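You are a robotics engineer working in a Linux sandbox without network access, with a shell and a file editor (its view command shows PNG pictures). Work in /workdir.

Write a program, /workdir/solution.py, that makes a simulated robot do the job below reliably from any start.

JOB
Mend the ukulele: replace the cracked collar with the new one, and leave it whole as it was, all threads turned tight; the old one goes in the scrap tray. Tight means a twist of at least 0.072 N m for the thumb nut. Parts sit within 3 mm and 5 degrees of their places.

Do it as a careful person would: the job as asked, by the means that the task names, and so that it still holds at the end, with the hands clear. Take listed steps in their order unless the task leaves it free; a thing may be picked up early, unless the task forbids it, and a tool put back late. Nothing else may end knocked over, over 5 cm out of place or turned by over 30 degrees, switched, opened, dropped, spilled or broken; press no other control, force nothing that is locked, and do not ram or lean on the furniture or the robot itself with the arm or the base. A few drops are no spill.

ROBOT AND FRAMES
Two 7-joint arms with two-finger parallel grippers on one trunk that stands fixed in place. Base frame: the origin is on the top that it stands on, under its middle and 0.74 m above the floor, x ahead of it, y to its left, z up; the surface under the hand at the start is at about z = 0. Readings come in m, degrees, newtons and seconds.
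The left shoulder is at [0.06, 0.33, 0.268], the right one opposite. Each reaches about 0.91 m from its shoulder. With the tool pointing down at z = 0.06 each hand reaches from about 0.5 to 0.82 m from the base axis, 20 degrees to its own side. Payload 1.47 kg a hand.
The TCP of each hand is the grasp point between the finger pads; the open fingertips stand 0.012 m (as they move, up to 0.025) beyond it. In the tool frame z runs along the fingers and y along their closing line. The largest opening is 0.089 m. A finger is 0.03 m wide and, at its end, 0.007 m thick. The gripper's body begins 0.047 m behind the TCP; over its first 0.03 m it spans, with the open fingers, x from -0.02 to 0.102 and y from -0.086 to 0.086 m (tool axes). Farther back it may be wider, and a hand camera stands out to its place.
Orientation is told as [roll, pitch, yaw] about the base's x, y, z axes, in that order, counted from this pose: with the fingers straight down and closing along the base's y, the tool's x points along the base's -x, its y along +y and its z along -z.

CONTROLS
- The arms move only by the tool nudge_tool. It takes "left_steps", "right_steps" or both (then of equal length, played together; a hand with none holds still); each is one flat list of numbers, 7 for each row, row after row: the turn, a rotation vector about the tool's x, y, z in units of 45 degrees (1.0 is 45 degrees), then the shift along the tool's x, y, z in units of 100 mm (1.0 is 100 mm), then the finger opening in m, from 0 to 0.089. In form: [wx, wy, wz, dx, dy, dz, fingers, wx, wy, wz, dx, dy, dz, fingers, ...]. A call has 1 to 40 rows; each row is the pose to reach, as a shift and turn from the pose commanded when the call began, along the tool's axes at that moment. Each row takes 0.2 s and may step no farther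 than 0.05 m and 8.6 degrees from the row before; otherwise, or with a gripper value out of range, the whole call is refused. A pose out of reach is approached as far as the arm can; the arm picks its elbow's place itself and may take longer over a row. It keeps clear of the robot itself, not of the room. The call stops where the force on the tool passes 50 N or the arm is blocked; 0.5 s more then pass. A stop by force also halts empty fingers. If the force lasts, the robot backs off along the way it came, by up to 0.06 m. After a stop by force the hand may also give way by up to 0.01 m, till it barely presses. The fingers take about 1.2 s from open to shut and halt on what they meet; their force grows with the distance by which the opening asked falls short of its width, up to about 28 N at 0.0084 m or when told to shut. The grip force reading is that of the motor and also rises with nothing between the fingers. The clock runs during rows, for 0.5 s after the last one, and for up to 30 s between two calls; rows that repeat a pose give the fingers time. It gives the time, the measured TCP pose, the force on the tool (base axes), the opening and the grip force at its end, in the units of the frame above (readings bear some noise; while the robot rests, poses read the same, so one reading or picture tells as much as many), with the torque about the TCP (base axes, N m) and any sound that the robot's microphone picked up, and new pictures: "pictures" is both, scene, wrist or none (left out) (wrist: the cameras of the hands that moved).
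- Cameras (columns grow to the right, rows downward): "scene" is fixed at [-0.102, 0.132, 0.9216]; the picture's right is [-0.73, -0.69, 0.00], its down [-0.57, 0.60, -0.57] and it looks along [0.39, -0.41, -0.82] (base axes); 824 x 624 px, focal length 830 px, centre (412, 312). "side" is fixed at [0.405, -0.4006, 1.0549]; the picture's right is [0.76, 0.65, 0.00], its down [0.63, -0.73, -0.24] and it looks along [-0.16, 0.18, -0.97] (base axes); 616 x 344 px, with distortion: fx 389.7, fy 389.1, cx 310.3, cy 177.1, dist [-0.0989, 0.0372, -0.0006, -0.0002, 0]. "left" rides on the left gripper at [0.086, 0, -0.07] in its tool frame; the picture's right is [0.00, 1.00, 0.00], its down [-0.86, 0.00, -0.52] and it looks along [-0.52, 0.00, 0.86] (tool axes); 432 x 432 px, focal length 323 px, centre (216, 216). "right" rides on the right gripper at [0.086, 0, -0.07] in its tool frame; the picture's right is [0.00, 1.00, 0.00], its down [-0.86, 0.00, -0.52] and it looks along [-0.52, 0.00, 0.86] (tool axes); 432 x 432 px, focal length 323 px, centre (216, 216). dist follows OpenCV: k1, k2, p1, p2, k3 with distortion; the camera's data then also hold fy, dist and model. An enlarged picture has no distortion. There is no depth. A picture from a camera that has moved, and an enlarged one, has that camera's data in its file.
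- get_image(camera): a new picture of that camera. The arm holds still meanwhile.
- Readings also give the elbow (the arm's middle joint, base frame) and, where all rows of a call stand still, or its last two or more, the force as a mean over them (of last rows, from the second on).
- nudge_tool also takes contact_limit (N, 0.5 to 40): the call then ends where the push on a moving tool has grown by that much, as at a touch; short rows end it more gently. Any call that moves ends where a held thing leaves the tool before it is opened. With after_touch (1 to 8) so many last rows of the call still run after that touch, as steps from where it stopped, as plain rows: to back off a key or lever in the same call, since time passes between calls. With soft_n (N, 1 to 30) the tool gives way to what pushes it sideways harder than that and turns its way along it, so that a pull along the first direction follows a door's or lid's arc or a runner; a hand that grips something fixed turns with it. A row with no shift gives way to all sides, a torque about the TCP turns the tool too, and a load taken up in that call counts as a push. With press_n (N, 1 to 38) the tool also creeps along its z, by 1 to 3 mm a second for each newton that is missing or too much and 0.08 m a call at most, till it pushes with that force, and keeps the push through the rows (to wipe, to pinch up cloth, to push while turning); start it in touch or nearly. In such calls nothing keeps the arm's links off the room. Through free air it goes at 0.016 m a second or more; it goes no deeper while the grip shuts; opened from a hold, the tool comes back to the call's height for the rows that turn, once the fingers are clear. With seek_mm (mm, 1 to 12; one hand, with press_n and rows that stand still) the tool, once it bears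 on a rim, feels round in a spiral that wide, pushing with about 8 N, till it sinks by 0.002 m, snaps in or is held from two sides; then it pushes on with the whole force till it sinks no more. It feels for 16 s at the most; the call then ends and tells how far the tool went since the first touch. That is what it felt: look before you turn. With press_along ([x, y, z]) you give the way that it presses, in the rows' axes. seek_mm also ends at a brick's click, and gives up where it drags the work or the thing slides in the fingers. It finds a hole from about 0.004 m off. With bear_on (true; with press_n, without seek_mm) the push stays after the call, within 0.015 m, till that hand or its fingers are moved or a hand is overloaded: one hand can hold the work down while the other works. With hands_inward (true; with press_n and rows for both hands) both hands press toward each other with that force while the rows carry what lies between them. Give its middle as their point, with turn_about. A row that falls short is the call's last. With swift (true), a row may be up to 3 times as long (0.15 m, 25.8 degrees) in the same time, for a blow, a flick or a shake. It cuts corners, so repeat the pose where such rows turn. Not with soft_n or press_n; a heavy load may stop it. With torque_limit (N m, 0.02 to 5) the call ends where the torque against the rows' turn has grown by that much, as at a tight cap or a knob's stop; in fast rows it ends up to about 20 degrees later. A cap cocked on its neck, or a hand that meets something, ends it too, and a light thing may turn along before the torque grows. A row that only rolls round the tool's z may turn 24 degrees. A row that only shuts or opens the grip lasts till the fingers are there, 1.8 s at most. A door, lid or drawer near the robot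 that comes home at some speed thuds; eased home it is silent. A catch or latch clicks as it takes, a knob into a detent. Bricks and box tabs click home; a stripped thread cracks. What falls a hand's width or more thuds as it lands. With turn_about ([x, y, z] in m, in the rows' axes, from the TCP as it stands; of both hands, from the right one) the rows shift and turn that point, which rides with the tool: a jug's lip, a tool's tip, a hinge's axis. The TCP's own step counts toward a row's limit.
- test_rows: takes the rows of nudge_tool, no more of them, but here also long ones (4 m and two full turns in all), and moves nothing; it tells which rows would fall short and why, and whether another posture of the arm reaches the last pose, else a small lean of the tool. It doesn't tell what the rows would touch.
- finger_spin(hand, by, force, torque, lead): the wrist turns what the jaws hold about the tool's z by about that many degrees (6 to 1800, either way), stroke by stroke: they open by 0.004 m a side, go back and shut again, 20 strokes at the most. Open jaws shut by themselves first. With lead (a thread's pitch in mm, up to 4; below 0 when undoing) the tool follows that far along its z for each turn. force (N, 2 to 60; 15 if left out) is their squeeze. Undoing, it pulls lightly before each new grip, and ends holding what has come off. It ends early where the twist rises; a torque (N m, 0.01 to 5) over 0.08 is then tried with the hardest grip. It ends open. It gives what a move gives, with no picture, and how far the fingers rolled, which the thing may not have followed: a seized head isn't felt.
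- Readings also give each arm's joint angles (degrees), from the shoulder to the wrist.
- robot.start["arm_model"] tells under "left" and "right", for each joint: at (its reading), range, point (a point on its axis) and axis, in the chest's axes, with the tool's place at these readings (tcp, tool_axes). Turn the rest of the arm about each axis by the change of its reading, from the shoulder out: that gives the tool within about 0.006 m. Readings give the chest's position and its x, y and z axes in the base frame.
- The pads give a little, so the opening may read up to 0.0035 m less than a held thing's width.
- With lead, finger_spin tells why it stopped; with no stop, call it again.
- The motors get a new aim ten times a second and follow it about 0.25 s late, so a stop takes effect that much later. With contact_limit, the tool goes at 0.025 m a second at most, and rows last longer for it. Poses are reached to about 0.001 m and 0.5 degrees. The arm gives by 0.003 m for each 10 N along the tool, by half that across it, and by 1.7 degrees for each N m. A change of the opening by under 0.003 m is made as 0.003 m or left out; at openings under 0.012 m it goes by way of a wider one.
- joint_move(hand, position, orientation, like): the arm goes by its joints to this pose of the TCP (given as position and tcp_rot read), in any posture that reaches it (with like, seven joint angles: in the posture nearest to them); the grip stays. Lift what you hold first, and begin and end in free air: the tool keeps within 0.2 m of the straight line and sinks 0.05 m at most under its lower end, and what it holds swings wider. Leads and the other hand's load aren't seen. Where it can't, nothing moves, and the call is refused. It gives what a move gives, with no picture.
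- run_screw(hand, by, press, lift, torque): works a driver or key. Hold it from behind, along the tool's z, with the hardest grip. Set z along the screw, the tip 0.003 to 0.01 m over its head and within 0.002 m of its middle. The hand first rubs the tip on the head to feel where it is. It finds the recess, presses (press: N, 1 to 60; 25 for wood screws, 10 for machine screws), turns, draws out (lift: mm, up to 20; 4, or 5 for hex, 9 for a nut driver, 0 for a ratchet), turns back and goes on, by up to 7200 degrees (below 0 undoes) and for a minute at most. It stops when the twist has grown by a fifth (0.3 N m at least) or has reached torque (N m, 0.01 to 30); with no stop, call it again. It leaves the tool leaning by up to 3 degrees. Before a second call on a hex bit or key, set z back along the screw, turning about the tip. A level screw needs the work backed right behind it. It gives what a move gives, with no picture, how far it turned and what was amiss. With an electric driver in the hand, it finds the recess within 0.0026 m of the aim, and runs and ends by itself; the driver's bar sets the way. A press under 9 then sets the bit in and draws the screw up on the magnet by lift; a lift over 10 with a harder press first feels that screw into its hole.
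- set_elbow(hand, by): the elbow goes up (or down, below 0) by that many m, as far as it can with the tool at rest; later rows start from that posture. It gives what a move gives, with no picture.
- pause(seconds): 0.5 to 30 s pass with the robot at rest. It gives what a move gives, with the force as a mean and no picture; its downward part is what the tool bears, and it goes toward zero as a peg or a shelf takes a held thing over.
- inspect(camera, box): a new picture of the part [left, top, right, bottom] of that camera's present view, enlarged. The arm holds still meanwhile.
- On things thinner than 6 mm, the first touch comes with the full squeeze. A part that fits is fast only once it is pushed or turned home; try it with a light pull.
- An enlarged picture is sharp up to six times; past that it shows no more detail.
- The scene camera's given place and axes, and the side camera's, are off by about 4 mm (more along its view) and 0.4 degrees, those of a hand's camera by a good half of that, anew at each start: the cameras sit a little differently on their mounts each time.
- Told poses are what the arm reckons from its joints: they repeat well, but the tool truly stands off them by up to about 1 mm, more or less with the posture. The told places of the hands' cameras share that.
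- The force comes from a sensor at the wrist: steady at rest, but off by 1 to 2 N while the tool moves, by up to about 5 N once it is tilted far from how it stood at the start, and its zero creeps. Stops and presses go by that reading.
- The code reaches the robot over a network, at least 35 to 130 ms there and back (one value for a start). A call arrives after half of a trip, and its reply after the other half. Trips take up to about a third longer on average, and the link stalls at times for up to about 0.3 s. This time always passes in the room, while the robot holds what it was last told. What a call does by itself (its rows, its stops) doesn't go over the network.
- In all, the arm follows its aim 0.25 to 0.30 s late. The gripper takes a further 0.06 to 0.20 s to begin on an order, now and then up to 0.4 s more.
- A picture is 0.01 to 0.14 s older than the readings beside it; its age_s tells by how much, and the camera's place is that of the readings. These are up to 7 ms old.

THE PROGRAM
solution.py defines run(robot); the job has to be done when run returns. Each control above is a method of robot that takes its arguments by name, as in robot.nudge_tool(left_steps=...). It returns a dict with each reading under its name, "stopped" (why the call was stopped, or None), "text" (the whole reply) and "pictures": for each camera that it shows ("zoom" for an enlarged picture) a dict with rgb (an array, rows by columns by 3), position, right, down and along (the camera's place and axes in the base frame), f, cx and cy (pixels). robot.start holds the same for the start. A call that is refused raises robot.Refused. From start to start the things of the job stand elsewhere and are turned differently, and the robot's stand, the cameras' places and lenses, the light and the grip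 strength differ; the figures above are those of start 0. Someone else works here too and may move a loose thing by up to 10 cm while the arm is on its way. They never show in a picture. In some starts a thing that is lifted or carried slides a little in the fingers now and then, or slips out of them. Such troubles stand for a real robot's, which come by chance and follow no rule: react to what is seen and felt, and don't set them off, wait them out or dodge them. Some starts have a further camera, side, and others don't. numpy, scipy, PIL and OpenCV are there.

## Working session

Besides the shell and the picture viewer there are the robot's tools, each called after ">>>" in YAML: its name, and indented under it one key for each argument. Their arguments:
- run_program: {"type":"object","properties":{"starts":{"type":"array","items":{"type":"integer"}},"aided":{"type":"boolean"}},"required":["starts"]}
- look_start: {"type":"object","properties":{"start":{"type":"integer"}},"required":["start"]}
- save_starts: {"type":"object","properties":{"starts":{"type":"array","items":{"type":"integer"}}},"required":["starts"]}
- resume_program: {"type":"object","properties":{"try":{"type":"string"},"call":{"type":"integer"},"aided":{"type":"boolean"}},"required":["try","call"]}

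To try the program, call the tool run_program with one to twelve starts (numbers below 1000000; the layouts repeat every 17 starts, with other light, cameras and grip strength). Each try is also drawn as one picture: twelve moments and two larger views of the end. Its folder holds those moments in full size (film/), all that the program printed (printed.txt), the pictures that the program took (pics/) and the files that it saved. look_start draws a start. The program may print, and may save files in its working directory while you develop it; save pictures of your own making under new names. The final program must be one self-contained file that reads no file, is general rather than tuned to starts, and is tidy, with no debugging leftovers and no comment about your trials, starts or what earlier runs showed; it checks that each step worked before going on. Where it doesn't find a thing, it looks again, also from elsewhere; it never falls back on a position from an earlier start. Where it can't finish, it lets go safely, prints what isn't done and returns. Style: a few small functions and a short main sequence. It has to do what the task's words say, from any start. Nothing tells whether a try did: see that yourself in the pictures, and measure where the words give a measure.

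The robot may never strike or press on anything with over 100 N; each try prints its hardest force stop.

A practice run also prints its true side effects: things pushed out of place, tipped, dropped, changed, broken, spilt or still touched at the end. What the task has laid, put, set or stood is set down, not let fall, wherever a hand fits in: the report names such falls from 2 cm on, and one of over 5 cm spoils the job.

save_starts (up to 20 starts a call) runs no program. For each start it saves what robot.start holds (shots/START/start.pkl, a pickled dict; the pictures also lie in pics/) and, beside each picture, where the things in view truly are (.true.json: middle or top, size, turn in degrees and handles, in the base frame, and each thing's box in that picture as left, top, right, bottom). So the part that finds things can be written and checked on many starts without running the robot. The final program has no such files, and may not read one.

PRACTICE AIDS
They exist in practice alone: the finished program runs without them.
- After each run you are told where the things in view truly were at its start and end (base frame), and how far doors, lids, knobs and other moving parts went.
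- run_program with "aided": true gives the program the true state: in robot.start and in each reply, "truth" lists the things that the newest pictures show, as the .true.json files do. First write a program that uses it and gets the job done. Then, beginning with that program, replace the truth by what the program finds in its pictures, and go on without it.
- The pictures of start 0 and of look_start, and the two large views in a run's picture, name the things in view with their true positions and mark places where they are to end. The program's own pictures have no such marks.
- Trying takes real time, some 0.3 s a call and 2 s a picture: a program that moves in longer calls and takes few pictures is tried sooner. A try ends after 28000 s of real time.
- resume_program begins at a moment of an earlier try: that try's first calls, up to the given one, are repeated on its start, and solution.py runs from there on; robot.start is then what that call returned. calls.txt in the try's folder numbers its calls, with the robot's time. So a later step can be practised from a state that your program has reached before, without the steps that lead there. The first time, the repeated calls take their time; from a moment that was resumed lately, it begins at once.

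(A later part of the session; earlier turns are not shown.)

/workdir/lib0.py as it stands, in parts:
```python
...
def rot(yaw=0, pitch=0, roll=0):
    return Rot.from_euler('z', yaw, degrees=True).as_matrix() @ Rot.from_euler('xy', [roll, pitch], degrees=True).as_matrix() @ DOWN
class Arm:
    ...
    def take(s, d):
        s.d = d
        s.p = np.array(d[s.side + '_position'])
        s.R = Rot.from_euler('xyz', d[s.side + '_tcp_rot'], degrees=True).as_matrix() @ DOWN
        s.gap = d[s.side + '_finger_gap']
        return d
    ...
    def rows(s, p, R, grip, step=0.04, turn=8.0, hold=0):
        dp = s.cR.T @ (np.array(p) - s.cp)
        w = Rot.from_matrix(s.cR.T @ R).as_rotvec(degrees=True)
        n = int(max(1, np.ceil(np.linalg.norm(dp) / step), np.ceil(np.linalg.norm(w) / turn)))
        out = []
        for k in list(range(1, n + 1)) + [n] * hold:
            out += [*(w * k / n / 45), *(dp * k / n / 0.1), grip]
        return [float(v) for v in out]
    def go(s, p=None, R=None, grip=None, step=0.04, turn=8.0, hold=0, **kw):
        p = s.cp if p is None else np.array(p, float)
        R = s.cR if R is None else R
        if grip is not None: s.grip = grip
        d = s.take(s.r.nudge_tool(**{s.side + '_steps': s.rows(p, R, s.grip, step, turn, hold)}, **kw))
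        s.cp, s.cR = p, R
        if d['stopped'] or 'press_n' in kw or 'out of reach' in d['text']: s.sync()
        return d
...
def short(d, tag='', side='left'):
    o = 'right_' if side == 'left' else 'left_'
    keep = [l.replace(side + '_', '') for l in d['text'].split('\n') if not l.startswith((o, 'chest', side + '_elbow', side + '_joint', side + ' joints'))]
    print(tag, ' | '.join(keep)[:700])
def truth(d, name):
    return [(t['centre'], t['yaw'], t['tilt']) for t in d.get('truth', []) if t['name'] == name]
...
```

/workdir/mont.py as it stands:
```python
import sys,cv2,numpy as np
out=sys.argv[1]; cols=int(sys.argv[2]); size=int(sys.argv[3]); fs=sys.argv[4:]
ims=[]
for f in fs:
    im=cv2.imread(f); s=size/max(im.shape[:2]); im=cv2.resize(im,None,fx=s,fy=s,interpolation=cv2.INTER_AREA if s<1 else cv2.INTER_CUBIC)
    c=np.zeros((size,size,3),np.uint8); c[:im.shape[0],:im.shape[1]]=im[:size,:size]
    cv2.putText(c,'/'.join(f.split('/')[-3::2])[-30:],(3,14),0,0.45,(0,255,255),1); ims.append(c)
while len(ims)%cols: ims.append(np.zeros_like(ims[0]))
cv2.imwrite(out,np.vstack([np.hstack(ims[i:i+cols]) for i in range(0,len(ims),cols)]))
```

```bash
cd /workdir; d=$(ls -d runs/* | tail -1); echo $d; head -8 $d/printed.txt | cut -c1-200; tail -3 $d/calls.txt; python3 mont.py view/m.png 3 430 $(ls $d/pics/*zoom.png | tail -9)
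```

```text
runs/009_start4
touch time_s: 260.6 | position: [0.3085, -0.0861, 0.0303] | tcp_rot: [0.0, 0.1, 0.1] | force: [0.1, 0.3, -0.1] | wrist_torque: [-0.07, -0.01, 0.0] | finger_gap: 0.0177 | grip_force: 27.5 | stopped in 
settle [[-1.3, -0.8, 0.2], [0.8, -0.2, 0.0], [-0.7, -0.3, 0.4], [0.0, 0.6, -0.6], [1.2, 0.0, 0.5]] [-0.1, 0.0, 0.1]
grip time_s: 276.2 | position: [0.1963, 0.1022, 0.0321] | tcp_rot: [-0.1, 0.0, 0.1] | force: [-0.4, 0.3, 0.2] | mean force: [-0.25, 0.47, 0.21] | wrist_torque: [-0.07, -0.06, 0.0] | finger_gap: 0.0163
settle [[0.2, -1.0, -0.1], [0.1, 0.0, -0.1]] [-0.1, 0.0, -0.4]
[([0.194, -0.121, 0.089], -113.0, 0)]
insert time_s: 287.3 | position: [0.1948, -0.121, 0.0704] | tcp_rot: [-0.1, 0.0, -0.4] | force: [-0.1, 0.5, 0.9] | wrist_torque: [-0.05, -0.01, 0.0] | finger_gap: 0.0163 | grip_force: 28.2 | stopped i
settle [[1.0, 0.0, -0.1], [-0.4, -0.1, -0.2], [0.4, 0.3, 0.1], [-0.2, -0.6, 0.1], [-0.1, -0.6, 0.2]] [0.0, 0.3, 0.2]
grip time_s: 302.6 | position: [0.2806, 0.0396, 0.0316] | tcp_rot: [0.0, 0.3, 0.2] | force: [-0.3, 0.6, -0.1] | mean force: [-0.37, 0.52, -0.28] | wrist_torque: [-0.1, -0.05, 0.0] | finger_gap: 0.0 | 
138 340.3 s nudge_tool
139 340.4 s inspect
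140 340.5 s get_image
```

View /workdir/view/m.png

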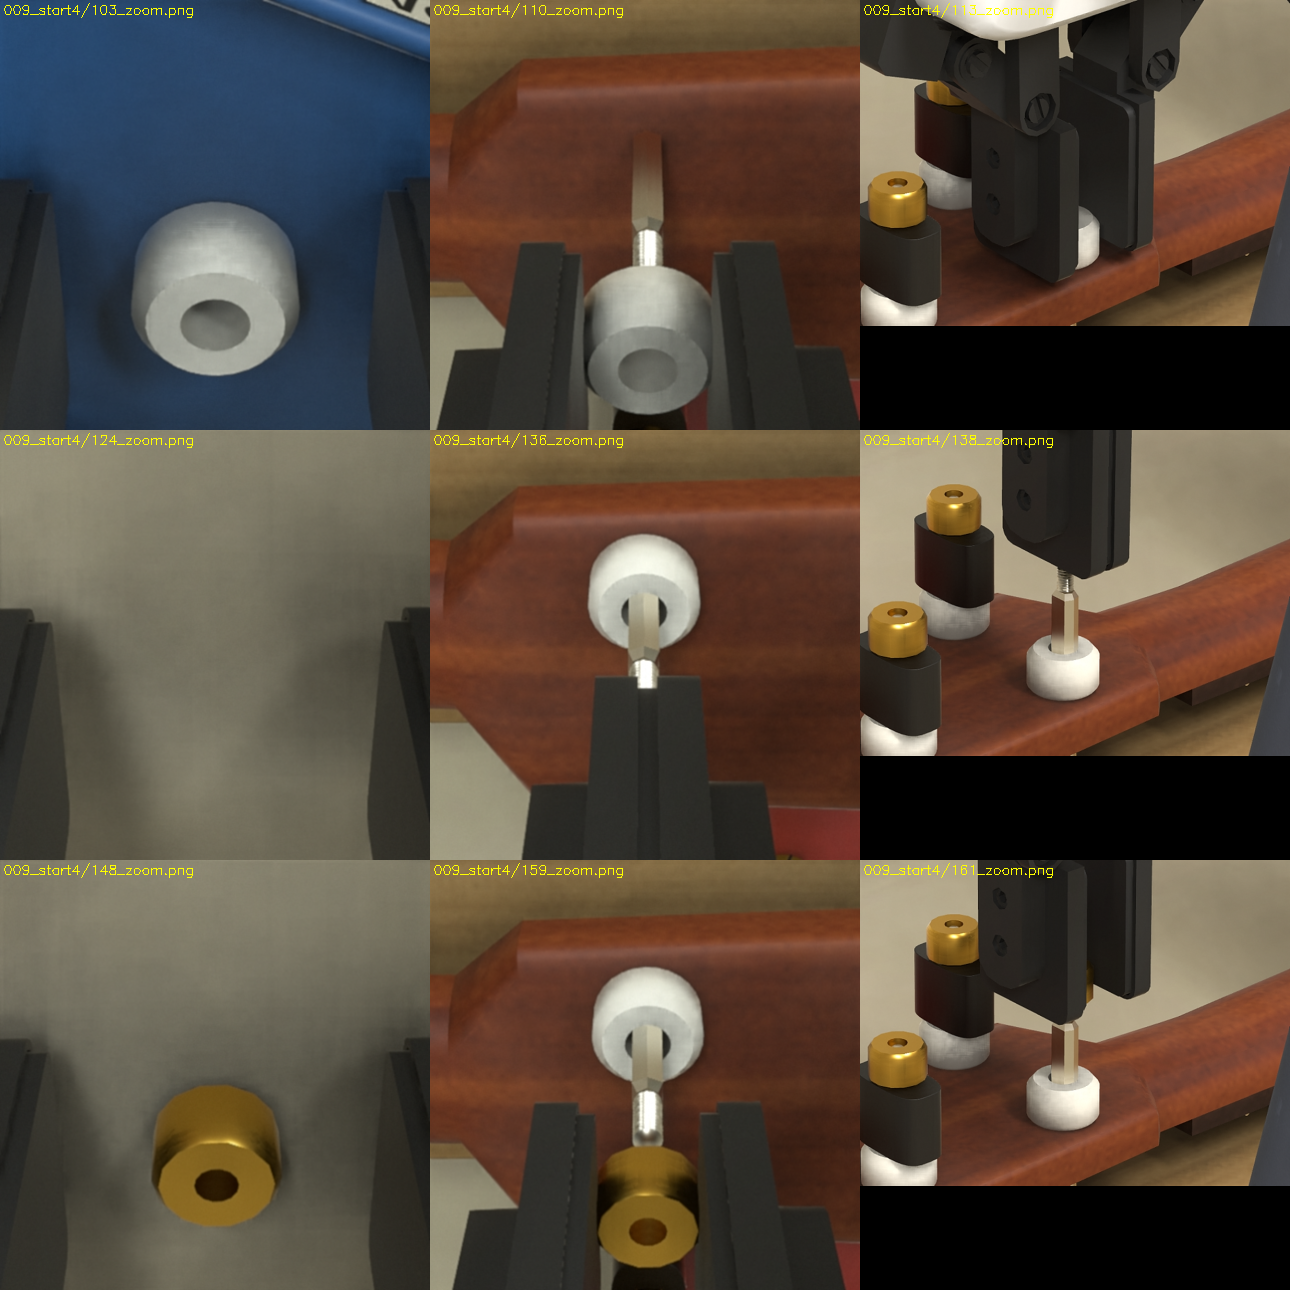

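```bash
cd /workdir; sed -n '95,112p' runs/009_start4/calls.txt | tr '\n' ';'; cat > ex8.py <<'E'
def run(robot):
    L = Arm(robot, 'left'); L.grip = 0.03
    c = np.array([0.194, -0.121, 0.047]); R = rot(0)
    def fetch(p, z, name):
        L.go([p[0], p[1], 0.14], R, grip=0.034)
        for zz in (0.14, 0.10, 0.07, 0.05):
            d = L.go([p[0], p[1], zz], R, pictures='both'); q = [t for t in truth(d, name) if t[0][2] < 0.02]; print(zz, q)
            if q and np.linalg.norm(np.array(q[0][0][:2]) - p) > 0.003:
                return fetch(np.array(q[0][0][:2]), z, name)
        L.go([p[0], p[1], z], hold=2)
        d = L.go(grip=0, hold=3); short(d, 'grip')
        L.go([p[0], p[1], 0.14], R); L.go([c[0], c[1], 0.14]); L.go([c[0], c[1], 0.112], hold=2)
        print(L.p, truth(robot.get_image(camera='left'), name)[:1])
        robot.inspect(camera='left', box=[146, 170, 286, 310])
    fetch(np.array([0.2808, 0.04]), 0.031, 'peg button')
    d = L.go(L.cp - [0, 0, 0.036], step=0.002, contact_limit=4); short(d, 'insert')
    robot.inspect(camera='scene', box=[390, 370, 450, 450])
    L.go(grip=0.03, hold=2); L.go([c[0], c[1], 0.14], R)
    fetch(np.array([0.2794, 0.0]), 0.027, 'thumb nut')
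    d = L.go(L.cp - [0, 0, 0.02], step=0.001, contact_limit=3); short(d, 'insert')
    robot.inspect(camera='scene', box=[390, 370, 450, 450])
    print(truth(robot.get_image(camera='left'), 'thumb nut')[:1])
    for k in range(3):
        d = L.take(robot.finger_spin(hand='left', by=1800, lead=0.7, force=20, torque=0.1)); short(d, 'spin')
        d = robot.get_image(camera='left'); print(truth(d, 'thumb nut')[:1], truth(d, 'peg button')[:1])
        robot.inspect(camera='scene', box=[390, 370, 450, 450])
        if 'stopped' in L.d['text']: break
    print(L.d.keys())
E
cat lib0.py ex8.py > solution.py
```

```text
95 289.1 s nudge_tool;96 290.1 s nudge_tool;97 291.7 s nudge_tool;98 293.0 s nudge_tool;99 294.2 s nudge_tool;100 295.5 s nudge_tool;101 296.7 s nudge_tool;102 298.0 s nudge_tool;103 299.2 s nudge_tool;104 300.5 s nudge_tool;105 300.6 s inspect;106 302.6 s nudge_tool;107 304.0 s nudge_tool;108 305.6 s nudge_tool;109 306.9 s nudge_tool;110 308.1 s nudge_tool;111 309.4 s nudge_tool;112 310.6 s nudge_tool;
```

>>> resume_program:
  try: "009_start4"
  call: 96
  aided: true

```text
start 4: the program ran to its end; ended at 489 s after 46 calls; force stops 0; side effects: none; picture: runs/010_start4/film.png
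truly, at the start (base frame, m): collar middle [0.196, 0.102, 0.009], turned -113.0 degrees; peg button middle [0.194, -0.121, 0.06], turned -90.0 degrees; collar middle [0.236, -0.121, 0.047], turned -90.0 degrees; peg button middle [0.236, -0.121, 0.06], turned -90.0 degrees; collar middle [0.194, -0.07, 0.047], turned -90.0 degrees; peg button middle [0.194, -0.07, 0.06], turned -90.0 degrees; collar middle [0.236, -0.07, 0.047], turned -90.0 degrees; peg button middle [0.236, -0.07, 0.06], turned -90.0 degrees; thumb nut middle [0.194, -0.121, 0.073], turned -90.0 degrees; thumb nut middle [0.236, -0.121, 0.073], turned -90.0 degrees; thumb nut middle [0.194, -0.07, 0.073], turned -90.0 degrees; thumb nut middle [0.236, -0.07, 0.073], turned -90.0 degrees; cracked collar middle [0.194, -0.121, 0.047], turned -90.0 degrees; koa scrap top [0.309, -0.085, 0.004], turned -4.0 degrees; leaflet middle [0.53, -0.21, 0.133], turned -84.0 degrees; scrap tray middle [0.309, -0.085, 0.01], turned -4.0 degrees
truly, at the end (base frame, m): collar middle [0.195, -0.121, 0.047], turned -113.0 degrees; peg button middle [0.194, -0.121, 0.06], turned -91.0 degrees; collar middle [0.236, -0.121, 0.047], turned -90.0 degrees; peg button middle [0.236, -0.121, 0.06], turned -90.0 degrees; collar middle [0.194, -0.07, 0.047], turned -90.0 degrees; peg button middle [0.194, -0.07, 0.06], turned -90.0 degrees; collar middle [0.236, -0.07, 0.047], turned -90.0 degrees; peg button middle [0.236, -0.07, 0.06], turned -90.0 degrees; thumb nut middle [0.194, -0.121, 0.073], turned 68.0 degrees; thumb nut middle [0.236, -0.121, 0.073], turned -90.0 degrees; thumb nut middle [0.194, -0.07, 0.073], turned -90.0 degrees; thumb nut middle [0.236, -0.07, 0.073], turned -90.0 degrees; cracked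 collar middle [0.309, -0.086, 0.009], turned -90.0 degrees; koa scrap top [0.309, -0.085, 0.004], turned -4.0 degrees; scrap tray middle [0.309, -0.085, 0.01], turned -4.0 degrees; blue tray middle [0.196, 0.102, 0.005], turned -113.0 degrees
 stopped in row 16 (left hand): the force on the tool changed by as much as was asked; the commanded pose now lies on the row's line, as far along as the tool got
0.14 [([0.279, 0.0, 0.005], 79.0, 0)]
0.1 [([0.279, 0.0, 0.005], 79.0, 0)]
0.07 [([0.279, 0.0, 0.005], 79.0, 0)]
0.05 [([0.279, 0.0, 0.005], 79.0, 0)]
grip time_s: 324.1 | position: [0.2791, 0.0001, 0.0263] | tcp_rot: [-0.2, 0.0, 0.2] | force: [-0.2, 0.4, -0.2] | mean force: [-0.16, 0.46, -0.04] | wrist_torque: [-0.06, -0.04, 0.0] | finger_gap: 0.0131 | grip_force: 27.8
[ 0.1938 -0.1203  0.1117] [([0.194, -0.12, 0.09], 78.0, 0)]
insert time_s: 331.9 | position: [0.1939, -0.121, 0.0997] | tcp_rot: [-0.1, 0.0, -0.2] | force: [-0.7, -0.2, 0.4] | wrist_torque: [-0.06, -0.08, 0.01] | finger_gap: 0.0131 | grip_force: 28.5 | stopped in row 15 (left hand): the force on the tool changed by as much as was asked; the commanded pose now lies on the row's line, as far along as the tool got
[([0.194, -0.121, 0.078], 76.0, 0)]
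spin time_s: 393.4 | position: [0.1941, -0.1206, 0.0975] | tcp_rot: [0.0, 0.1, -91.1] | force: [-0.2, 0.3, -0.2] | mean force: [-0.26, 0.44, -0.21] | wrist_torque: [-0.05, -0.04, 0.0] | finger_gap: 0.0207 | grip_force: 0.1 | fingers rolled: 990.0 | strokes: 7
[([0.194, -0.121, 0.076], 157.0, 0)] [([0.194, -0.121, 0.061], -90.0, 0)]
spin time_s: 453.5 | position: [0.1939, -0.122, 0.0968] | tcp_rot: [0.7, 0.1, -91.6] | force: [-0.7, 0.4, -0.3] | mean force: [-0.63, 0.31, -0.23] | wrist_torque: [-0.08, -0.1, 0.0] | finger_gap: 0.0199 | grip_force: 0.1 | fingers rolled: 900.0 | strokes: 6
[([0.194, -0.121, 0.074], -24.0, 0)] [([0.194, -0.121, 0.061], -90.0, 0)]
spin time_s: 488.6 | position: [0.1937, -0.1212, 0.0965] | tcp_rot: [-0.5, -0.1, 45.8] | force: [-0.5, 0.5, -0.5] | mean force: [-0.51, 0.54, -0.3] | wrist_torque: [-0.09, -0.07, 0.0] | finger_gap: 0.0199 | grip_force: 0.1 | fingers rolled: 272.0 | strokes: 4 | stopped: the twist at the wrist rose to the torque asked for
[([0.194, -0.121, 0.073], 68.0, 0)] [([0.194, -0.121, 0.06], -91.0, 0)]
dict_keys(['stopped', 'text', 'time_s', 'left_position', 'left_tcp_rot', 'left_force', 'left_mean force', 'left_wrist_torque', 'left_finger_gap', 'left_grip_force', 'left_joint angles', 'left_elbow', 'right_position', 'right_tcp_rot', 'right_force', 'right_mean force', 'right_wrist_torque', 'right_finger_gap', 'right_grip_force', 'right_joint angles', 'right_elbow', 'chest position', 'chest axes', 'fingers rolled', 'strokes', 'truth', 'pictures'])
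```

```bash
cd /workdir; tail -4 runs/010_start4/calls.txt | tr '\n' ';'; grep insert runs/010_start4/printed.txt | head -1 | cut -c1-200; head -8 runs/010_start4/printed.txt | cut -c1-100; cat > ex9.py <<'E'
def run(robot):
    L = Arm(robot, 'left')
    d = L.go(grip=0, hold=3); short(d, 'grip')
    y0 = L.d['left_tcp_rot'][2]
    for k in range(1, 26):
        d = L.go(R=Rot.from_euler('z', -2 if k < 12 else -5, degrees=True).as_matrix() @ L.cR, hold=2, pictures='wrist' if k % 2 == 0 else 'none')
        print(k, d['left_tcp_rot'][2], d['left_wrist_torque'][2], truth(d, 'thumb nut')[:1], d['stopped'], [l for l in d['text'].split('\n') if 'sound' in l or 'heard' in l])
E
cat lib0.py ex9.py > solution.py
```

```text
139 453.8 s inspect;140 488.6 s finger_spin;141 488.7 s get_image;142 488.8 s inspect;insert time_s: 312.9 | position: [0.1946, -0.1215, 0.0835] | tcp_rot: [0.4, 0.0, 0.1] | force: [-0.2, 0.9, 0.5] | wrist_torque: [-0.13, -0.05, 0.01] | finger_gap: 0.0123 | grip_force: 28.1 | stopped i
0.14 [([0.281, 0.04, 0.009], -90.0, 0)]
0.1 [([0.281, 0.04, 0.009], -90.0, 0)]
0.07 [([0.238, 0.029, 0.009], -90.0, 0)]
0.14 [([0.188, 0.016, 0.009], -91.0, 0)]
0.14 [([0.188, 0.016, 0.009], -91.0, 0)]
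0.1 [([0.188, 0.016, 0.009], -91.0, 0)]
0.07 [([0.188, 0.016, 0.009], -91.0, 0)]
0.05 [([0.188, 0.016, 0.009], -91.0, 0)]
```

>>> resume_program:
  try: "010_start4"
  call: 142
  aided: true

```text
start 4: the program ran to its end; ended at 522 s after 26 calls; force stops 0; side effects: koa nut0 is still touched; picture: runs/011_start4/film.png
truly, at the start (base frame, m): collar middle [0.196, 0.102, 0.009], turned -113.0 degrees; peg button middle [0.194, -0.121, 0.06], turned -90.0 degrees; collar middle [0.236, -0.121, 0.047], turned -90.0 degrees; peg button middle [0.236, -0.121, 0.06], turned -90.0 degrees; collar middle [0.194, -0.07, 0.047], turned -90.0 degrees; peg button middle [0.194, -0.07, 0.06], turned -90.0 degrees; collar middle [0.236, -0.07, 0.047], turned -90.0 degrees; peg button middle [0.236, -0.07, 0.06], turned -90.0 degrees; thumb nut middle [0.194, -0.121, 0.073], turned -90.0 degrees; thumb nut middle [0.236, -0.121, 0.073], turned -90.0 degrees; thumb nut middle [0.194, -0.07, 0.073], turned -90.0 degrees; thumb nut middle [0.236, -0.07, 0.073], turned -90.0 degrees; cracked collar middle [0.194, -0.121, 0.047], turned -90.0 degrees; koa scrap top [0.309, -0.085, 0.004], turned -4.0 degrees; leaflet middle [0.53, -0.21, 0.133], turned -84.0 degrees; scrap tray middle [0.309, -0.085, 0.01], turned -4.0 degrees
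truly, at the end (base frame, m): collar middle [0.195, -0.121, 0.047], turned -115.0 degrees; peg button middle [0.194, -0.121, 0.06], turned -94.0 degrees; collar middle [0.236, -0.121, 0.047], turned -90.0 degrees; peg button middle [0.236, -0.121, 0.06], turned -90.0 degrees; collar middle [0.194, -0.07, 0.047], turned -90.0 degrees; peg button middle [0.194, -0.07, 0.06], turned -90.0 degrees; collar middle [0.236, -0.07, 0.047], turned -90.0 degrees; peg button middle [0.236, -0.07, 0.06], turned -90.0 degrees; thumb nut middle [0.194, -0.121, 0.073], turned 44.0 degrees; thumb nut middle [0.236, -0.121, 0.073], turned -90.0 degrees; thumb nut middle [0.194, -0.07, 0.073], turned -90.0 degrees; thumb nut middle [0.236, -0.07, 0.073], turned -90.0 degrees; cracked collar middle [0.309, -0.086, 0.009], turned -90.0 degrees; koa scrap top [0.309, -0.085, 0.004], turned -4.0 degrees; scrap tray middle [0.309, -0.085, 0.01], turned -4.0 degrees; blue tray middle [0.196, 0.102, 0.005], turned -113.0 degrees
grip time_s: 490.9 | position: [0.1938, -0.1212, 0.0964] | tcp_rot: [-0.5, -0.1, 45.8] | force: [-0.7, 0.6, -0.6] | mean force: [-0.49, 0.67, -0.24] | wrist_torque: [-0.08, -0.12, 0.0] | finger_gap: 0.0123 | grip_force: 27.8
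1 44.1 0.04 [([0.194, -0.121, 0.073], 67.0, 0)] None []
2 42.0 0.02 [([0.194, -0.121, 0.073], 65.0, 0)] None []
3 39.9 0.06 [([0.194, -0.121, 0.073], 63.0, 0)] None []
4 38.0 0.03 [([0.194, -0.121, 0.073], 62.0, 0)] None []
5 35.9 0.06 [([0.194, -0.121, 0.073], 60.0, 0)] None []
6 34.0 0.04 [([0.194, -0.121, 0.073], 59.0, 0)] None []
7 32.1 0.09 [([0.194, -0.121, 0.073], 57.0, 0)] None []
8 30.1 0.06 [([0.194, -0.121, 0.073], 55.0, 0)] None []
9 28.2 0.04 [([0.194, -0.121, 0.073], 54.0, 0)] None []
10 26.2 0.08 [([0.194, -0.121, 0.073], 52.0, 0)] None []
11 24.3 0.07 [([0.194, -0.121, 0.073], 51.0, 0)] None []
12 19.1 0.12 [([0.194, -0.121, 0.073], 47.0, 0)] None []
13 14.2 0.1 [([0.194, -0.121, 0.073], 47.0, 0)] None []
14 9.2 0.06 [([0.194, -0.121, 0.073], 46.0, 0)] None []
15 4.1 0.01 [([0.194, -0.121, 0.073], 46.0, 0)] None []
16 -0.9 0.07 [([0.194, -0.121, 0.073], 46.0, 0)] None []
17 -5.9 0.05 [([0.194, -0.121, 0.073], 46.0, 0)] None []
18 -11.1 0.0 [([0.194, -0.121, 0.073], 46.0, 0)] None []
19 -16.0 -0.04 [([0.194, -0.121, 0.073], 46.0, 0)] None []
20 -20.8 0.05 [([0.194, -0.121, 0.073], 46.0, 0)] None []
21 -25.8 0.09 [([0.194, -0.121, 0.073], 45.0, 0)] None []
22 -30.9 0.13 [([0.194, -0.121, 0.073], 45.0, 0)] None []
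23 -35.8 0.1 [([0.194, -0.121, 0.073], 44.0, 0)] None []
24 -41.0 0.07 [([0.194, -0.121, 0.073], 44.0, 0)] None []
25 -45.8 0.06 [([0.194, -0.121, 0.073], 44.0, 0)] None []
```

```bash
cd /workdir; cat > ex10.py <<'E'
def run(robot):
    L = Arm(robot, 'left')
    def turn(by, lim, rate):
        y = L.d['left_tcp_rot'][2]; t0 = L.d['left_wrist_torque'][2]
        d = L.go(R=Rot.from_euler('z', by, degrees=True).as_matrix() @ L.cR, turn=rate, torque_limit=lim, pictures='wrist')
        print(lim, 'tool turned', round(d['left_tcp_rot'][2] - y, 1), 'T', t0, d['left_wrist_torque'][2], truth(d, 'thumb nut')[0][1], truth(d, 'peg button')[0][1], str(d['stopped'])[:30])
    L.go(grip=0, hold=3)
    for lim in (0.03, 0.05, 0.06, 0.07, 0.08, 0.09, 0.10, 0.11, 0.12, 0.14):
        turn(-20, lim, 0.5)
    L.go(grip=0.02, hold=2)
    for t in (0.12, 0.15, 0.2, 0.4):
        d = L.take(robot.finger_spin(hand='left', by=180, lead=0.7, force=60, torque=t)); print(t, d['fingers rolled'], d['strokes'], d['text'].split('\n')[-1], d['stopped'])
        d = robot.get_image(camera='left'); print(truth(d, 'thumb nut')[:1], truth(d, 'peg button')[:1])
E
cat lib0.py ex10.py > solution.py
```

```text
(no output)
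```

>>> resume_program:
  try: "010_start4"
  call: 142
  aided: true

```text
start 4: the program crashed; ended at 491 s after 2 calls; force stops 0; side effects: koa nut0 is still touched; picture: runs/012_start4/film.png
truly, at the start (base frame, m): collar middle [0.196, 0.102, 0.009], turned -113.0 degrees; peg button middle [0.194, -0.121, 0.06], turned -90.0 degrees; collar middle [0.236, -0.121, 0.047], turned -90.0 degrees; peg button middle [0.236, -0.121, 0.06], turned -90.0 degrees; collar middle [0.194, -0.07, 0.047], turned -90.0 degrees; peg button middle [0.194, -0.07, 0.06], turned -90.0 degrees; collar middle [0.236, -0.07, 0.047], turned -90.0 degrees; peg button middle [0.236, -0.07, 0.06], turned -90.0 degrees; thumb nut middle [0.194, -0.121, 0.073], turned -90.0 degrees; thumb nut middle [0.236, -0.121, 0.073], turned -90.0 degrees; thumb nut middle [0.194, -0.07, 0.073], turned -90.0 degrees; thumb nut middle [0.236, -0.07, 0.073], turned -90.0 degrees; cracked collar middle [0.194, -0.121, 0.047], turned -90.0 degrees; koa scrap top [0.309, -0.085, 0.004], turned -4.0 degrees; leaflet middle [0.53, -0.21, 0.133], turned -84.0 degrees; scrap tray middle [0.309, -0.085, 0.01], turned -4.0 degrees
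truly, at the end (base frame, m): collar middle [0.195, -0.121, 0.047], turned -113.0 degrees; peg button middle [0.194, -0.121, 0.06], turned -91.0 degrees; collar middle [0.236, -0.121, 0.047], turned -90.0 degrees; peg button middle [0.236, -0.121, 0.06], turned -90.0 degrees; collar middle [0.194, -0.07, 0.047], turned -90.0 degrees; peg button middle [0.194, -0.07, 0.06], turned -90.0 degrees; collar middle [0.236, -0.07, 0.047], turned -90.0 degrees; peg button middle [0.236, -0.07, 0.06], turned -90.0 degrees; thumb nut middle [0.194, -0.121, 0.073], turned 68.0 degrees; thumb nut middle [0.236, -0.121, 0.073], turned -90.0 degrees; thumb nut middle [0.194, -0.07, 0.073], turned -90.0 degrees; thumb nut middle [0.236, -0.07, 0.073], turned -90.0 degrees; cracked collar middle [0.309, -0.086, 0.009], turned -90.0 degrees; koa scrap top [0.309, -0.085, 0.004], turned -4.0 degrees; scrap tray middle [0.309, -0.085, 0.01], turned -4.0 degrees; blue tray middle [0.196, 0.102, 0.005], turned -113.0 degrees
Traceback (most recent call last):
  File "solution.py", line 71, in run
    turn(-20, lim, 0.5)
    ~~~~^^^^^^^^^^^^^^^
  File "solution.py", line 67, in turn
    d = L.go(R=Rot.from_euler('z', by, degrees=True).as_matrix() @ L.cR, turn=rate, torque_limit=lim, pictures='wrist')
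  File "solution.py", line 30, in go
    d = s.take(s.r.nudge_tool(**{s.side + '_steps': s.rows(p, R, s.grip, step, turn, hold)}, **kw))
               ~~~~~~~~~~~~~~^^^^^^^^^^^^^^^^^^^^^^^^^^^^^^^^^^^^^^^^^^^^^^^^^^^^^^^^^^^^^^^^^^^^^
Refused: steps must be a list of 7 to 280 entries
```

```bash
cd /workdir; sed -i 's/turn(-20, lim, 0.5)/turn(-19, lim, 0.5)/' ex10.py; cat lib0.py ex10.py > solution.py
```

```text
(no output)
```

>>> resume_program:
  try: "010_start4"
  call: 142
  aided: true

```text
start 4: the program ran to its end; ended at 589 s after 20 calls; force stops 0; side effects: none; picture: runs/013_start4/film.png
truly, at the start (base frame, m): collar middle [0.196, 0.102, 0.009], turned -113.0 degrees; peg button middle [0.194, -0.121, 0.06], turned -90.0 degrees; collar middle [0.236, -0.121, 0.047], turned -90.0 degrees; peg button middle [0.236, -0.121, 0.06], turned -90.0 degrees; collar middle [0.194, -0.07, 0.047], turned -90.0 degrees; peg button middle [0.194, -0.07, 0.06], turned -90.0 degrees; collar middle [0.236, -0.07, 0.047], turned -90.0 degrees; peg button middle [0.236, -0.07, 0.06], turned -90.0 degrees; thumb nut middle [0.194, -0.121, 0.073], turned -90.0 degrees; thumb nut middle [0.236, -0.121, 0.073], turned -90.0 degrees; thumb nut middle [0.194, -0.07, 0.073], turned -90.0 degrees; thumb nut middle [0.236, -0.07, 0.073], turned -90.0 degrees; cracked collar middle [0.194, -0.121, 0.047], turned -90.0 degrees; koa scrap top [0.309, -0.085, 0.004], turned -4.0 degrees; leaflet middle [0.53, -0.21, 0.133], turned -84.0 degrees; scrap tray middle [0.309, -0.085, 0.01], turned -4.0 degrees
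truly, at the end (base frame, m): collar middle [0.195, -0.121, 0.047], turned -115.0 degrees; peg button middle [0.194, -0.121, 0.06], turned -93.0 degrees; collar middle [0.236, -0.121, 0.047], turned -90.0 degrees; peg button middle [0.236, -0.121, 0.06], turned -90.0 degrees; collar middle [0.194, -0.07, 0.047], turned -90.0 degrees; peg button middle [0.194, -0.07, 0.06], turned -90.0 degrees; collar middle [0.236, -0.07, 0.047], turned -90.0 degrees; peg button middle [0.236, -0.07, 0.06], turned -90.0 degrees; thumb nut middle [0.194, -0.121, 0.073], turned 42.0 degrees; thumb nut middle [0.236, -0.121, 0.073], turned -90.0 degrees; thumb nut middle [0.194, -0.07, 0.073], turned -90.0 degrees; thumb nut middle [0.236, -0.07, 0.073], turned -90.0 degrees; cracked collar middle [0.309, -0.086, 0.009], turned -90.0 degrees; koa scrap top [0.309, -0.085, 0.004], turned -4.0 degrees; scrap tray middle [0.309, -0.085, 0.01], turned -4.0 degrees; blue tray middle [0.196, 0.102, 0.005], turned -113.0 degrees
0.03 tool turned -0.2 T 0.0 -0.02 68.0 -91.0 stopped in row 3 (left hand): 
0.05 tool turned -0.3 T -0.02 -0.03 68.0 -91.0 stopped in row 3 (left hand): 
0.06 tool turned -0.3 T -0.03 -0.05 68.0 -91.0 stopped in row 3 (left hand): 
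0.07 tool turned -0.4 T -0.05 -0.02 67.0 -91.0 stopped in row 3 (left hand): 
0.08 tool turned -0.4 T -0.02 -0.05 67.0 -91.0 stopped in row 3 (left hand): 
0.09 tool turned -0.3 T -0.05 -0.02 67.0 -91.0 stopped in row 3 (left hand): 
0.1 tool turned -0.2 T -0.02 -0.02 67.0 -91.0 stopped in row 3 (left hand): 
0.11 tool turned -0.9 T -0.02 0.0 66.0 -91.0 stopped in row 3 (left hand): 
0.12 tool turned -1.1 T 0.0 -0.03 65.0 -91.0 stopped in row 4 (left hand): 
0.14 tool turned -3.1 T -0.03 0.0 62.0 -91.0 stopped in row 7 (left hand): 
0.12 1.0 2 stopped: the twist at the wrist rose to the torque asked for the twist at the wrist rose to the torque asked for
[([0.194, -0.121, 0.073], 58.0, 0)] [([0.194, -0.121, 0.06], -91.0, 0)]
0.15 1.0 2 stopped: the twist at the wrist rose to the torque asked for the twist at the wrist rose to the torque asked for
[([0.194, -0.121, 0.073], 52.0, 0)] [([0.194, -0.121, 0.06], -91.0, 0)]
0.2 180.0 5 strokes: 5 None
[([0.194, -0.121, 0.073], 43.0, 0)] [([0.194, -0.121, 0.06], -93.0, 0)]
0.4 180.0 3 strokes: 3 None
[([0.194, -0.121, 0.073], 42.0, 0)] [([0.194, -0.121, 0.06], -93.0, 0)]
```

>>> save_starts:
  starts: [17,18,19,20,21,22,23,24,25,26,27,28,29,1000,2001,3002,40003,500004,600005,777777]

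```text
shots/17: start.pkl, pics/000_scene.true.json, pics/000_right.true.json, pics/000_left.true.json, pics/000_side.true.json
shots/18: start.pkl, pics/000_scene.true.json, pics/000_right.true.json, pics/000_left.true.json, pics/000_side.true.json
shots/19: start.pkl, pics/000_scene.true.json, pics/000_right.true.json, pics/000_left.true.json, pics/000_side.true.json
shots/20: start.pkl, pics/000_scene.true.json, pics/000_right.true.json, pics/000_left.true.json, pics/000_side.true.json
shots/21: start.pkl, pics/000_scene.true.json, pics/000_right.true.json, pics/000_left.true.json, pics/000_side.true.json
shots/22: start.pkl, pics/000_scene.true.json, pics/000_right.true.json, pics/000_left.true.json, pics/000_side.true.json
shots/23: start.pkl, pics/000_scene.true.json, pics/000_right.true.json, pics/000_left.true.json, pics/000_side.true.json
shots/24: start.pkl, pics/000_scene.true.json, pics/000_right.true.json, pics/000_left.true.json, pics/000_side.true.json
shots/25: start.pkl, pics/000_scene.true.json, pics/000_right.true.json, pics/000_left.true.json, pics/000_side.true.json
shots/26: start.pkl, pics/000_scene.true.json, pics/000_right.true.json, pics/000_left.true.json, pics/000_side.true.json
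shots/27: start.pkl, pics/000_scene.true.json, pics/000_right.true.json, pics/000_left.true.json, pics/000_side.true.json
shots/28: start.pkl, pics/000_scene.true.json, pics/000_right.true.json, pics/000_left.true.json, pics/000_side.true.json
shots/29: start.pkl, pics/000_scene.true.json, pics/000_right.true.json, pics/000_left.true.json, pics/000_side.true.json
shots/1000: start.pkl, pics/000_scene.true.json, pics/000_right.true.json, pics/000_left.true.json, pics/000_side.true.json
shots/2001: start.pkl, pics/000_scene.true.json, pics/000_right.true.json, pics/000_left.true.json, pics/000_side.true.json
shots/3002: start.pkl, pics/000_scene.true.json, pics/000_right.true.json, pics/000_left.true.json, pics/000_side.true.json
shots/40003: start.pkl, pics/000_scene.true.json, pics/000_right.true.json, pics/000_left.true.json, pics/000_side.true.json
shots/500004: start.pkl, pics/000_scene.true.json, pics/000_right.true.json, pics/000_left.true.json, pics/000_side.true.json
shots/600005: start.pkl, pics/000_scene.true.json, pics/000_right.true.json, pics/000_left.true.json, pics/000_side.true.json
shots/777777: start.pkl, pics/000_scene.true.json, pics/000_right.true.json, pics/000_left.true.json, pics/000_side.true.json
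```

```bash
cd /workdir; python3 - <<'E'
import pickle,glob,json,numpy as np,os
from scipy.spatial.transform import Rotation as Rot
for i in sorted(map(int,os.listdir('shots'))):
    d=pickle.load(open(f'shots/{i}/start.pkl','rb')); c=d['pictures']['left']
    R=Rot.from_euler('xyz',d['left_tcp_rot'],degrees=True).as_matrix()@np.diag([-1,1,-1.])
    th={t['name']:t for f in glob.glob(f'shots/{i}/pics/*.true.json') for t in json.load(open(f))['things']}
    print(i,i%17,c['rgb'].shape[:2],c['f'],c['cx'],'dist' in c,np.round(R.T@(c['position']-d['left_position']),4),np.round(R.T@c['along'],3),'dist' in d['pictures']['scene'],len(d['pictures']),th.get('cracked collar',{}).get('centre'),th['koa scrap']['top'][:2], d['left_joint angles'][6], round(c['rgb'].mean()))
E
```

```text
0 0 (432, 432) 323.2 216.0 False [ 0.0849 -0.0007 -0.0695] [-0.517  0.001  0.856] False 4 [0.294, -0.171, 0.047] [0.094, -0.136] -128.3 100
1 1 (432, 432) 323.2 216.0 False [ 0.0861 -0.0004 -0.0694] [-0.518  0.     0.856] False 4 [0.244, -0.121, 0.047] [0.338, 0.062] -141.1 91
2 2 (432, 432) 323.2 216.0 False [ 0.0851  0.     -0.0697] [-0.517 -0.001  0.856] False 4 [0.258, -0.196, 0.047] [0.182, -0.029] -125.6 121
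3 3 (432, 432) 323.2 216.0 False [ 0.0852 -0.0001 -0.0697] [-0.518  0.001  0.855] False 4 [0.294, -0.171, 0.047] [0.444, -0.035] -136.8 101
4 4 (432, 432) 323.2 216.0 False [ 0.0862  0.0003 -0.0696] [-0.518 -0.     0.856] False 4 [0.194, -0.121, 0.047] [0.309, -0.085] -126.4 104
5 5 (432, 432) 323.2 216.0 False [ 0.086  -0.0002 -0.0696] [-0.518  0.     0.855] False 4 [0.294, -0.171, 0.047] [0.424, -0.058] -130.3 100
6 6 (432, 432) 323.2 216.0 False [ 0.0851 -0.0002 -0.0699] [-0.517  0.002  0.856] False 4 [0.194, -0.171, 0.047] [0.344, -0.117] -126.4 92
7 7 (432, 432) 323.2 216.0 False [ 0.0851  0.0003 -0.0695] [-0.518  0.     0.855] False 4 [0.294, -0.171, 0.047] [0.437, -0.121] -139.2 102
8 8 (432, 432) 323.2 216.0 False [ 0.0859  0.0002 -0.0697] [-0.518  0.001  0.856] False 4 [0.244, -0.171, 0.047] [0.377, -0.194] -137.6 105
9 9 (432, 432) 323.2 216.0 False [ 0.0855  0.     -0.0698] [-0.517 -0.001  0.856] False 4 [0.244, -0.121, 0.047] [0.372, 0.068] -141.5 86
10 10 (432, 432) 323.2 216.0 False [ 0.0858  0.0003 -0.07  ] [-0.518  0.001  0.856] False 4 [0.294, -0.171, 0.047] [0.398, -0.149] -131.9 92
11 11 (432, 432) 323.2 216.0 False [ 0.0856 -0.0002 -0.0695] [-0.518 -0.001  0.856] False 4 [0.294, -0.171, 0.047] [0.423, -0.076] -141.6 103
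12 12 (432, 432) 323.2 216.0 False [ 0.0858 -0.0004 -0.0698] [-0.516  0.     0.857] False 4 [0.258, -0.196, 0.047] [0.191, -0.019] -124.7 95
13 13 (432, 432) 323.2 216.0 False [ 0.0856 -0.0003 -0.0698] [-0.516 -0.001  0.856] False 4 [0.294, -0.171, 0.047] [0.354, 0.079] -139.9 85
14 14 (432, 432) 323.2 216.0 False [ 0.0855  0.0005 -0.0695] [-0.519  0.     0.855] False 4 [0.294, -0.171, 0.047] [0.449, -0.04] -131.6 103
15 15 (432, 432) 323.2 216.0 False [ 0.0859  0.0004 -0.0698] [-0.517 -0.     0.856] False 4 [0.244, -0.171, 0.047] [0.409, 0.04] -139.1 98
16 16 (432, 432) 323.2 216.0 False [ 0.0853 -0.0006 -0.0694] [-0.516 -0.     0.856] False 4 [0.294, -0.171, 0.047] [0.39, 0.06] -138.2 86
17 0 (432, 432) 323.2 216.0 False [ 0.0861 -0.0002 -0.0699] [-0.517  0.     0.856] False 4 [0.294, -0.171, 0.047] [0.094, -0.136] -125.7 107
18 1 (432, 432) 323.2 216.0 False [ 0.0856  0.0004 -0.0695] [-0.516  0.001  0.856] False 4 [0.244, -0.121, 0.047] [0.338, 0.062] -142.7 98
19 2 (432, 432) 323.2 216.0 False [ 0.0862  0.0006 -0.0695] [-0.517 -0.     0.856] False 4 [0.258, -0.196, 0.047] [0.182, -0.029] -130.2 122
20 3 (432, 432) 323.2 216.0 False [ 0.085   0.0003 -0.0698] [-0.517 -0.     0.856] False 4 [0.294, -0.171, 0.047] [0.444, -0.035] -139.5 95
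21 4 (432, 432) 323.2 216.0 False [ 0.0856 -0.0005 -0.0699] [-0.517 -0.     0.856] False 4 [0.194, -0.121, 0.047] [0.309, -0.085] -141.0 105
22 5 (432, 432) 323.2 216.0 False [ 0.0861  0.     -0.0693] [-0.518  0.001  0.856] False 4 [0.294, -0.171, 0.047] [0.424, -0.058] -133.1 97
23 6 (432, 432) 323.2 216.0 False [ 0.0859  0.0002 -0.0698] [-0.517 -0.     0.856] False 4 [0.194, -0.171, 0.047] [0.344, -0.117] -129.9 79
24 7 (432, 432) 323.2 216.0 False [ 0.0856 -0.0002 -0.0696] [-0.518  0.     0.856] False 4 [0.294, -0.171, 0.047] [0.437, -0.121] -138.8 107
25 8 (432, 432) 323.2 216.0 False [ 0.086   0.0002 -0.0699] [-0.516 -0.     0.856] False 4 [0.244, -0.171, 0.047] [0.377, -0.194] -137.9 89
26 9 (432, 432) 323.2 216.0 False [ 0.0855  0.0005 -0.0697] [-0.518 -0.002  0.856] False 4 [0.244, -0.121, 0.047] [0.372, 0.068] -133.4 88
27 10 (432, 432) 323.2 216.0 False [ 0.0862  0.0006 -0.0696] [-0.517  0.     0.856] False 4 [0.294, -0.171, 0.047] [0.398, -0.149] -141.0 97
28 11 (432, 432) 323.2 216.0 False [ 0.0858  0.     -0.0696] [-0.517 -0.003  0.856] False 4 [0.294, -0.171, 0.047] [0.423, -0.076] -125.4 80
29 12 (432, 432) 323.2 216.0 False [ 0.0857 -0.0005 -0.0697] [-0.517 -0.001  0.856] False 4 [0.258, -0.196, 0.047] [0.191, -0.019] -133.5 98
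1000 14 (432, 432) 323.2 216.0 False [ 0.086  -0.0001 -0.0698] [-0.516  0.     0.856] False 4 [0.294, -0.171, 0.047] [0.449, -0.04] -137.6 99
2001 12 (432, 432) 323.2 216.0 False [ 0.085   0.0002 -0.0697] [-0.517 -0.001  0.856] False 4 [0.258, -0.196, 0.047] [0.191, -0.019] -131.5 98
3002 10 (432, 432) 323.2 216.0 False [ 0.0852  0.     -0.0695] [-0.517  0.002  0.856] False 4 [0.294, -0.171, 0.047] [0.398, -0.149] -131.2 81
40003 2 (432, 432) 323.2 216.0 False [ 0.0855  0.0004 -0.0694] [-0.518  0.001  0.855] False 4 [0.258, -0.196, 0.047] [0.182, -0.029] -125.1 78
500004 0 (432, 432) 323.2 216.0 False [ 0.0852 -0.0006 -0.0695] [-0.516  0.     0.857] False 4 [0.294, -0.171, 0.047] [0.094, -0.136] -127.6 86
600005 7 (432, 432) 323.2 216.0 False [ 0.0859  0.0003 -0.0695] [-0.518  0.002  0.856] False 4 [0.294, -0.171, 0.047] [0.437, -0.121] -126.8 92
777777 10 (432, 432) 323.2 216.0 False [ 0.086   0.     -0.0699] [-0.518 -0.     0.855] False 4 [0.294, -0.171, 0.047] [0.398, -0.149] -139.0 100
```

```bash
cd /workdir; cat > ex11.py <<'E'
def run(robot):
    L = Arm(robot, 'left'); Rr = Arm(robot, 'right')
    d = robot.joint_move(hand='right', position=[0.30, -0.57, 0.38], orientation=[0, 0, 45], like=[-45, -20, 0, 85, 0, 105, 90]); print(d['right_joint angles'], d['right_elbow'], d['time_s'])
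    T = {t['name']: t for t in robot.start['truth']}
    c = np.array(T['cracked collar']['centre']); yaw = T['cracked collar']['yaw'] + 90
    L.go([0.3, -0.05, 0.33], rot(0, 31), grip=0.089, pictures='both'); print(L.d['left_joint angles'], L.d['stopped'])
    L.go([0.3, -0.05, 0.2], rot(0), grip=0.03)
    for name, p in (('scrap', T['koa scrap']['top']), ('collar', [t for t in robot.start['truth'] if t['name'] == 'collar' and t['centre'][2] < 0.02][0]['centre']), ('peg', c)):
        for y in (-30, 0, 45, 90, 135, 180):
            a = L.rows([p[0], p[1], 0.125], rot(y * 0.999), 0.03, step=0.03)
            a += a[-7:-2] + [(0.2 - (0.032 if name != 'peg' else 0.07)) / 0.1, 0.03]
            d = robot.test_rows(left_steps=a); print(name, y, d['text'][-110:].replace('\n', ' ') if 'short' in d['text'] else 'ok')
    L.go([c[0], c[1], 0.125], rot(yaw))
    if abs(yaw) < 1:
        def e(): return np.round((L.p - L.cp) * 1000, 1).tolist()
        for k in range(3):
            out = []
            for dp in ([0,0,-5],[0,0,-5],[0,0,-5],[0,0,-2],[0,0,0],[0.3,0,0],[0.3,0,0],[0.3,0,0],[0.3,0,0],[-0.3,0,0],[-0.3,0,0],[-0.3,0,0],[-0.3,0,0],[0,0,17]):
                L.go(L.cp + np.array(dp) / 1000, hold=2); out.append(e())
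            print(out)
E
cat lib0.py ex11.py > solution.py
```

```text
(no output)
```

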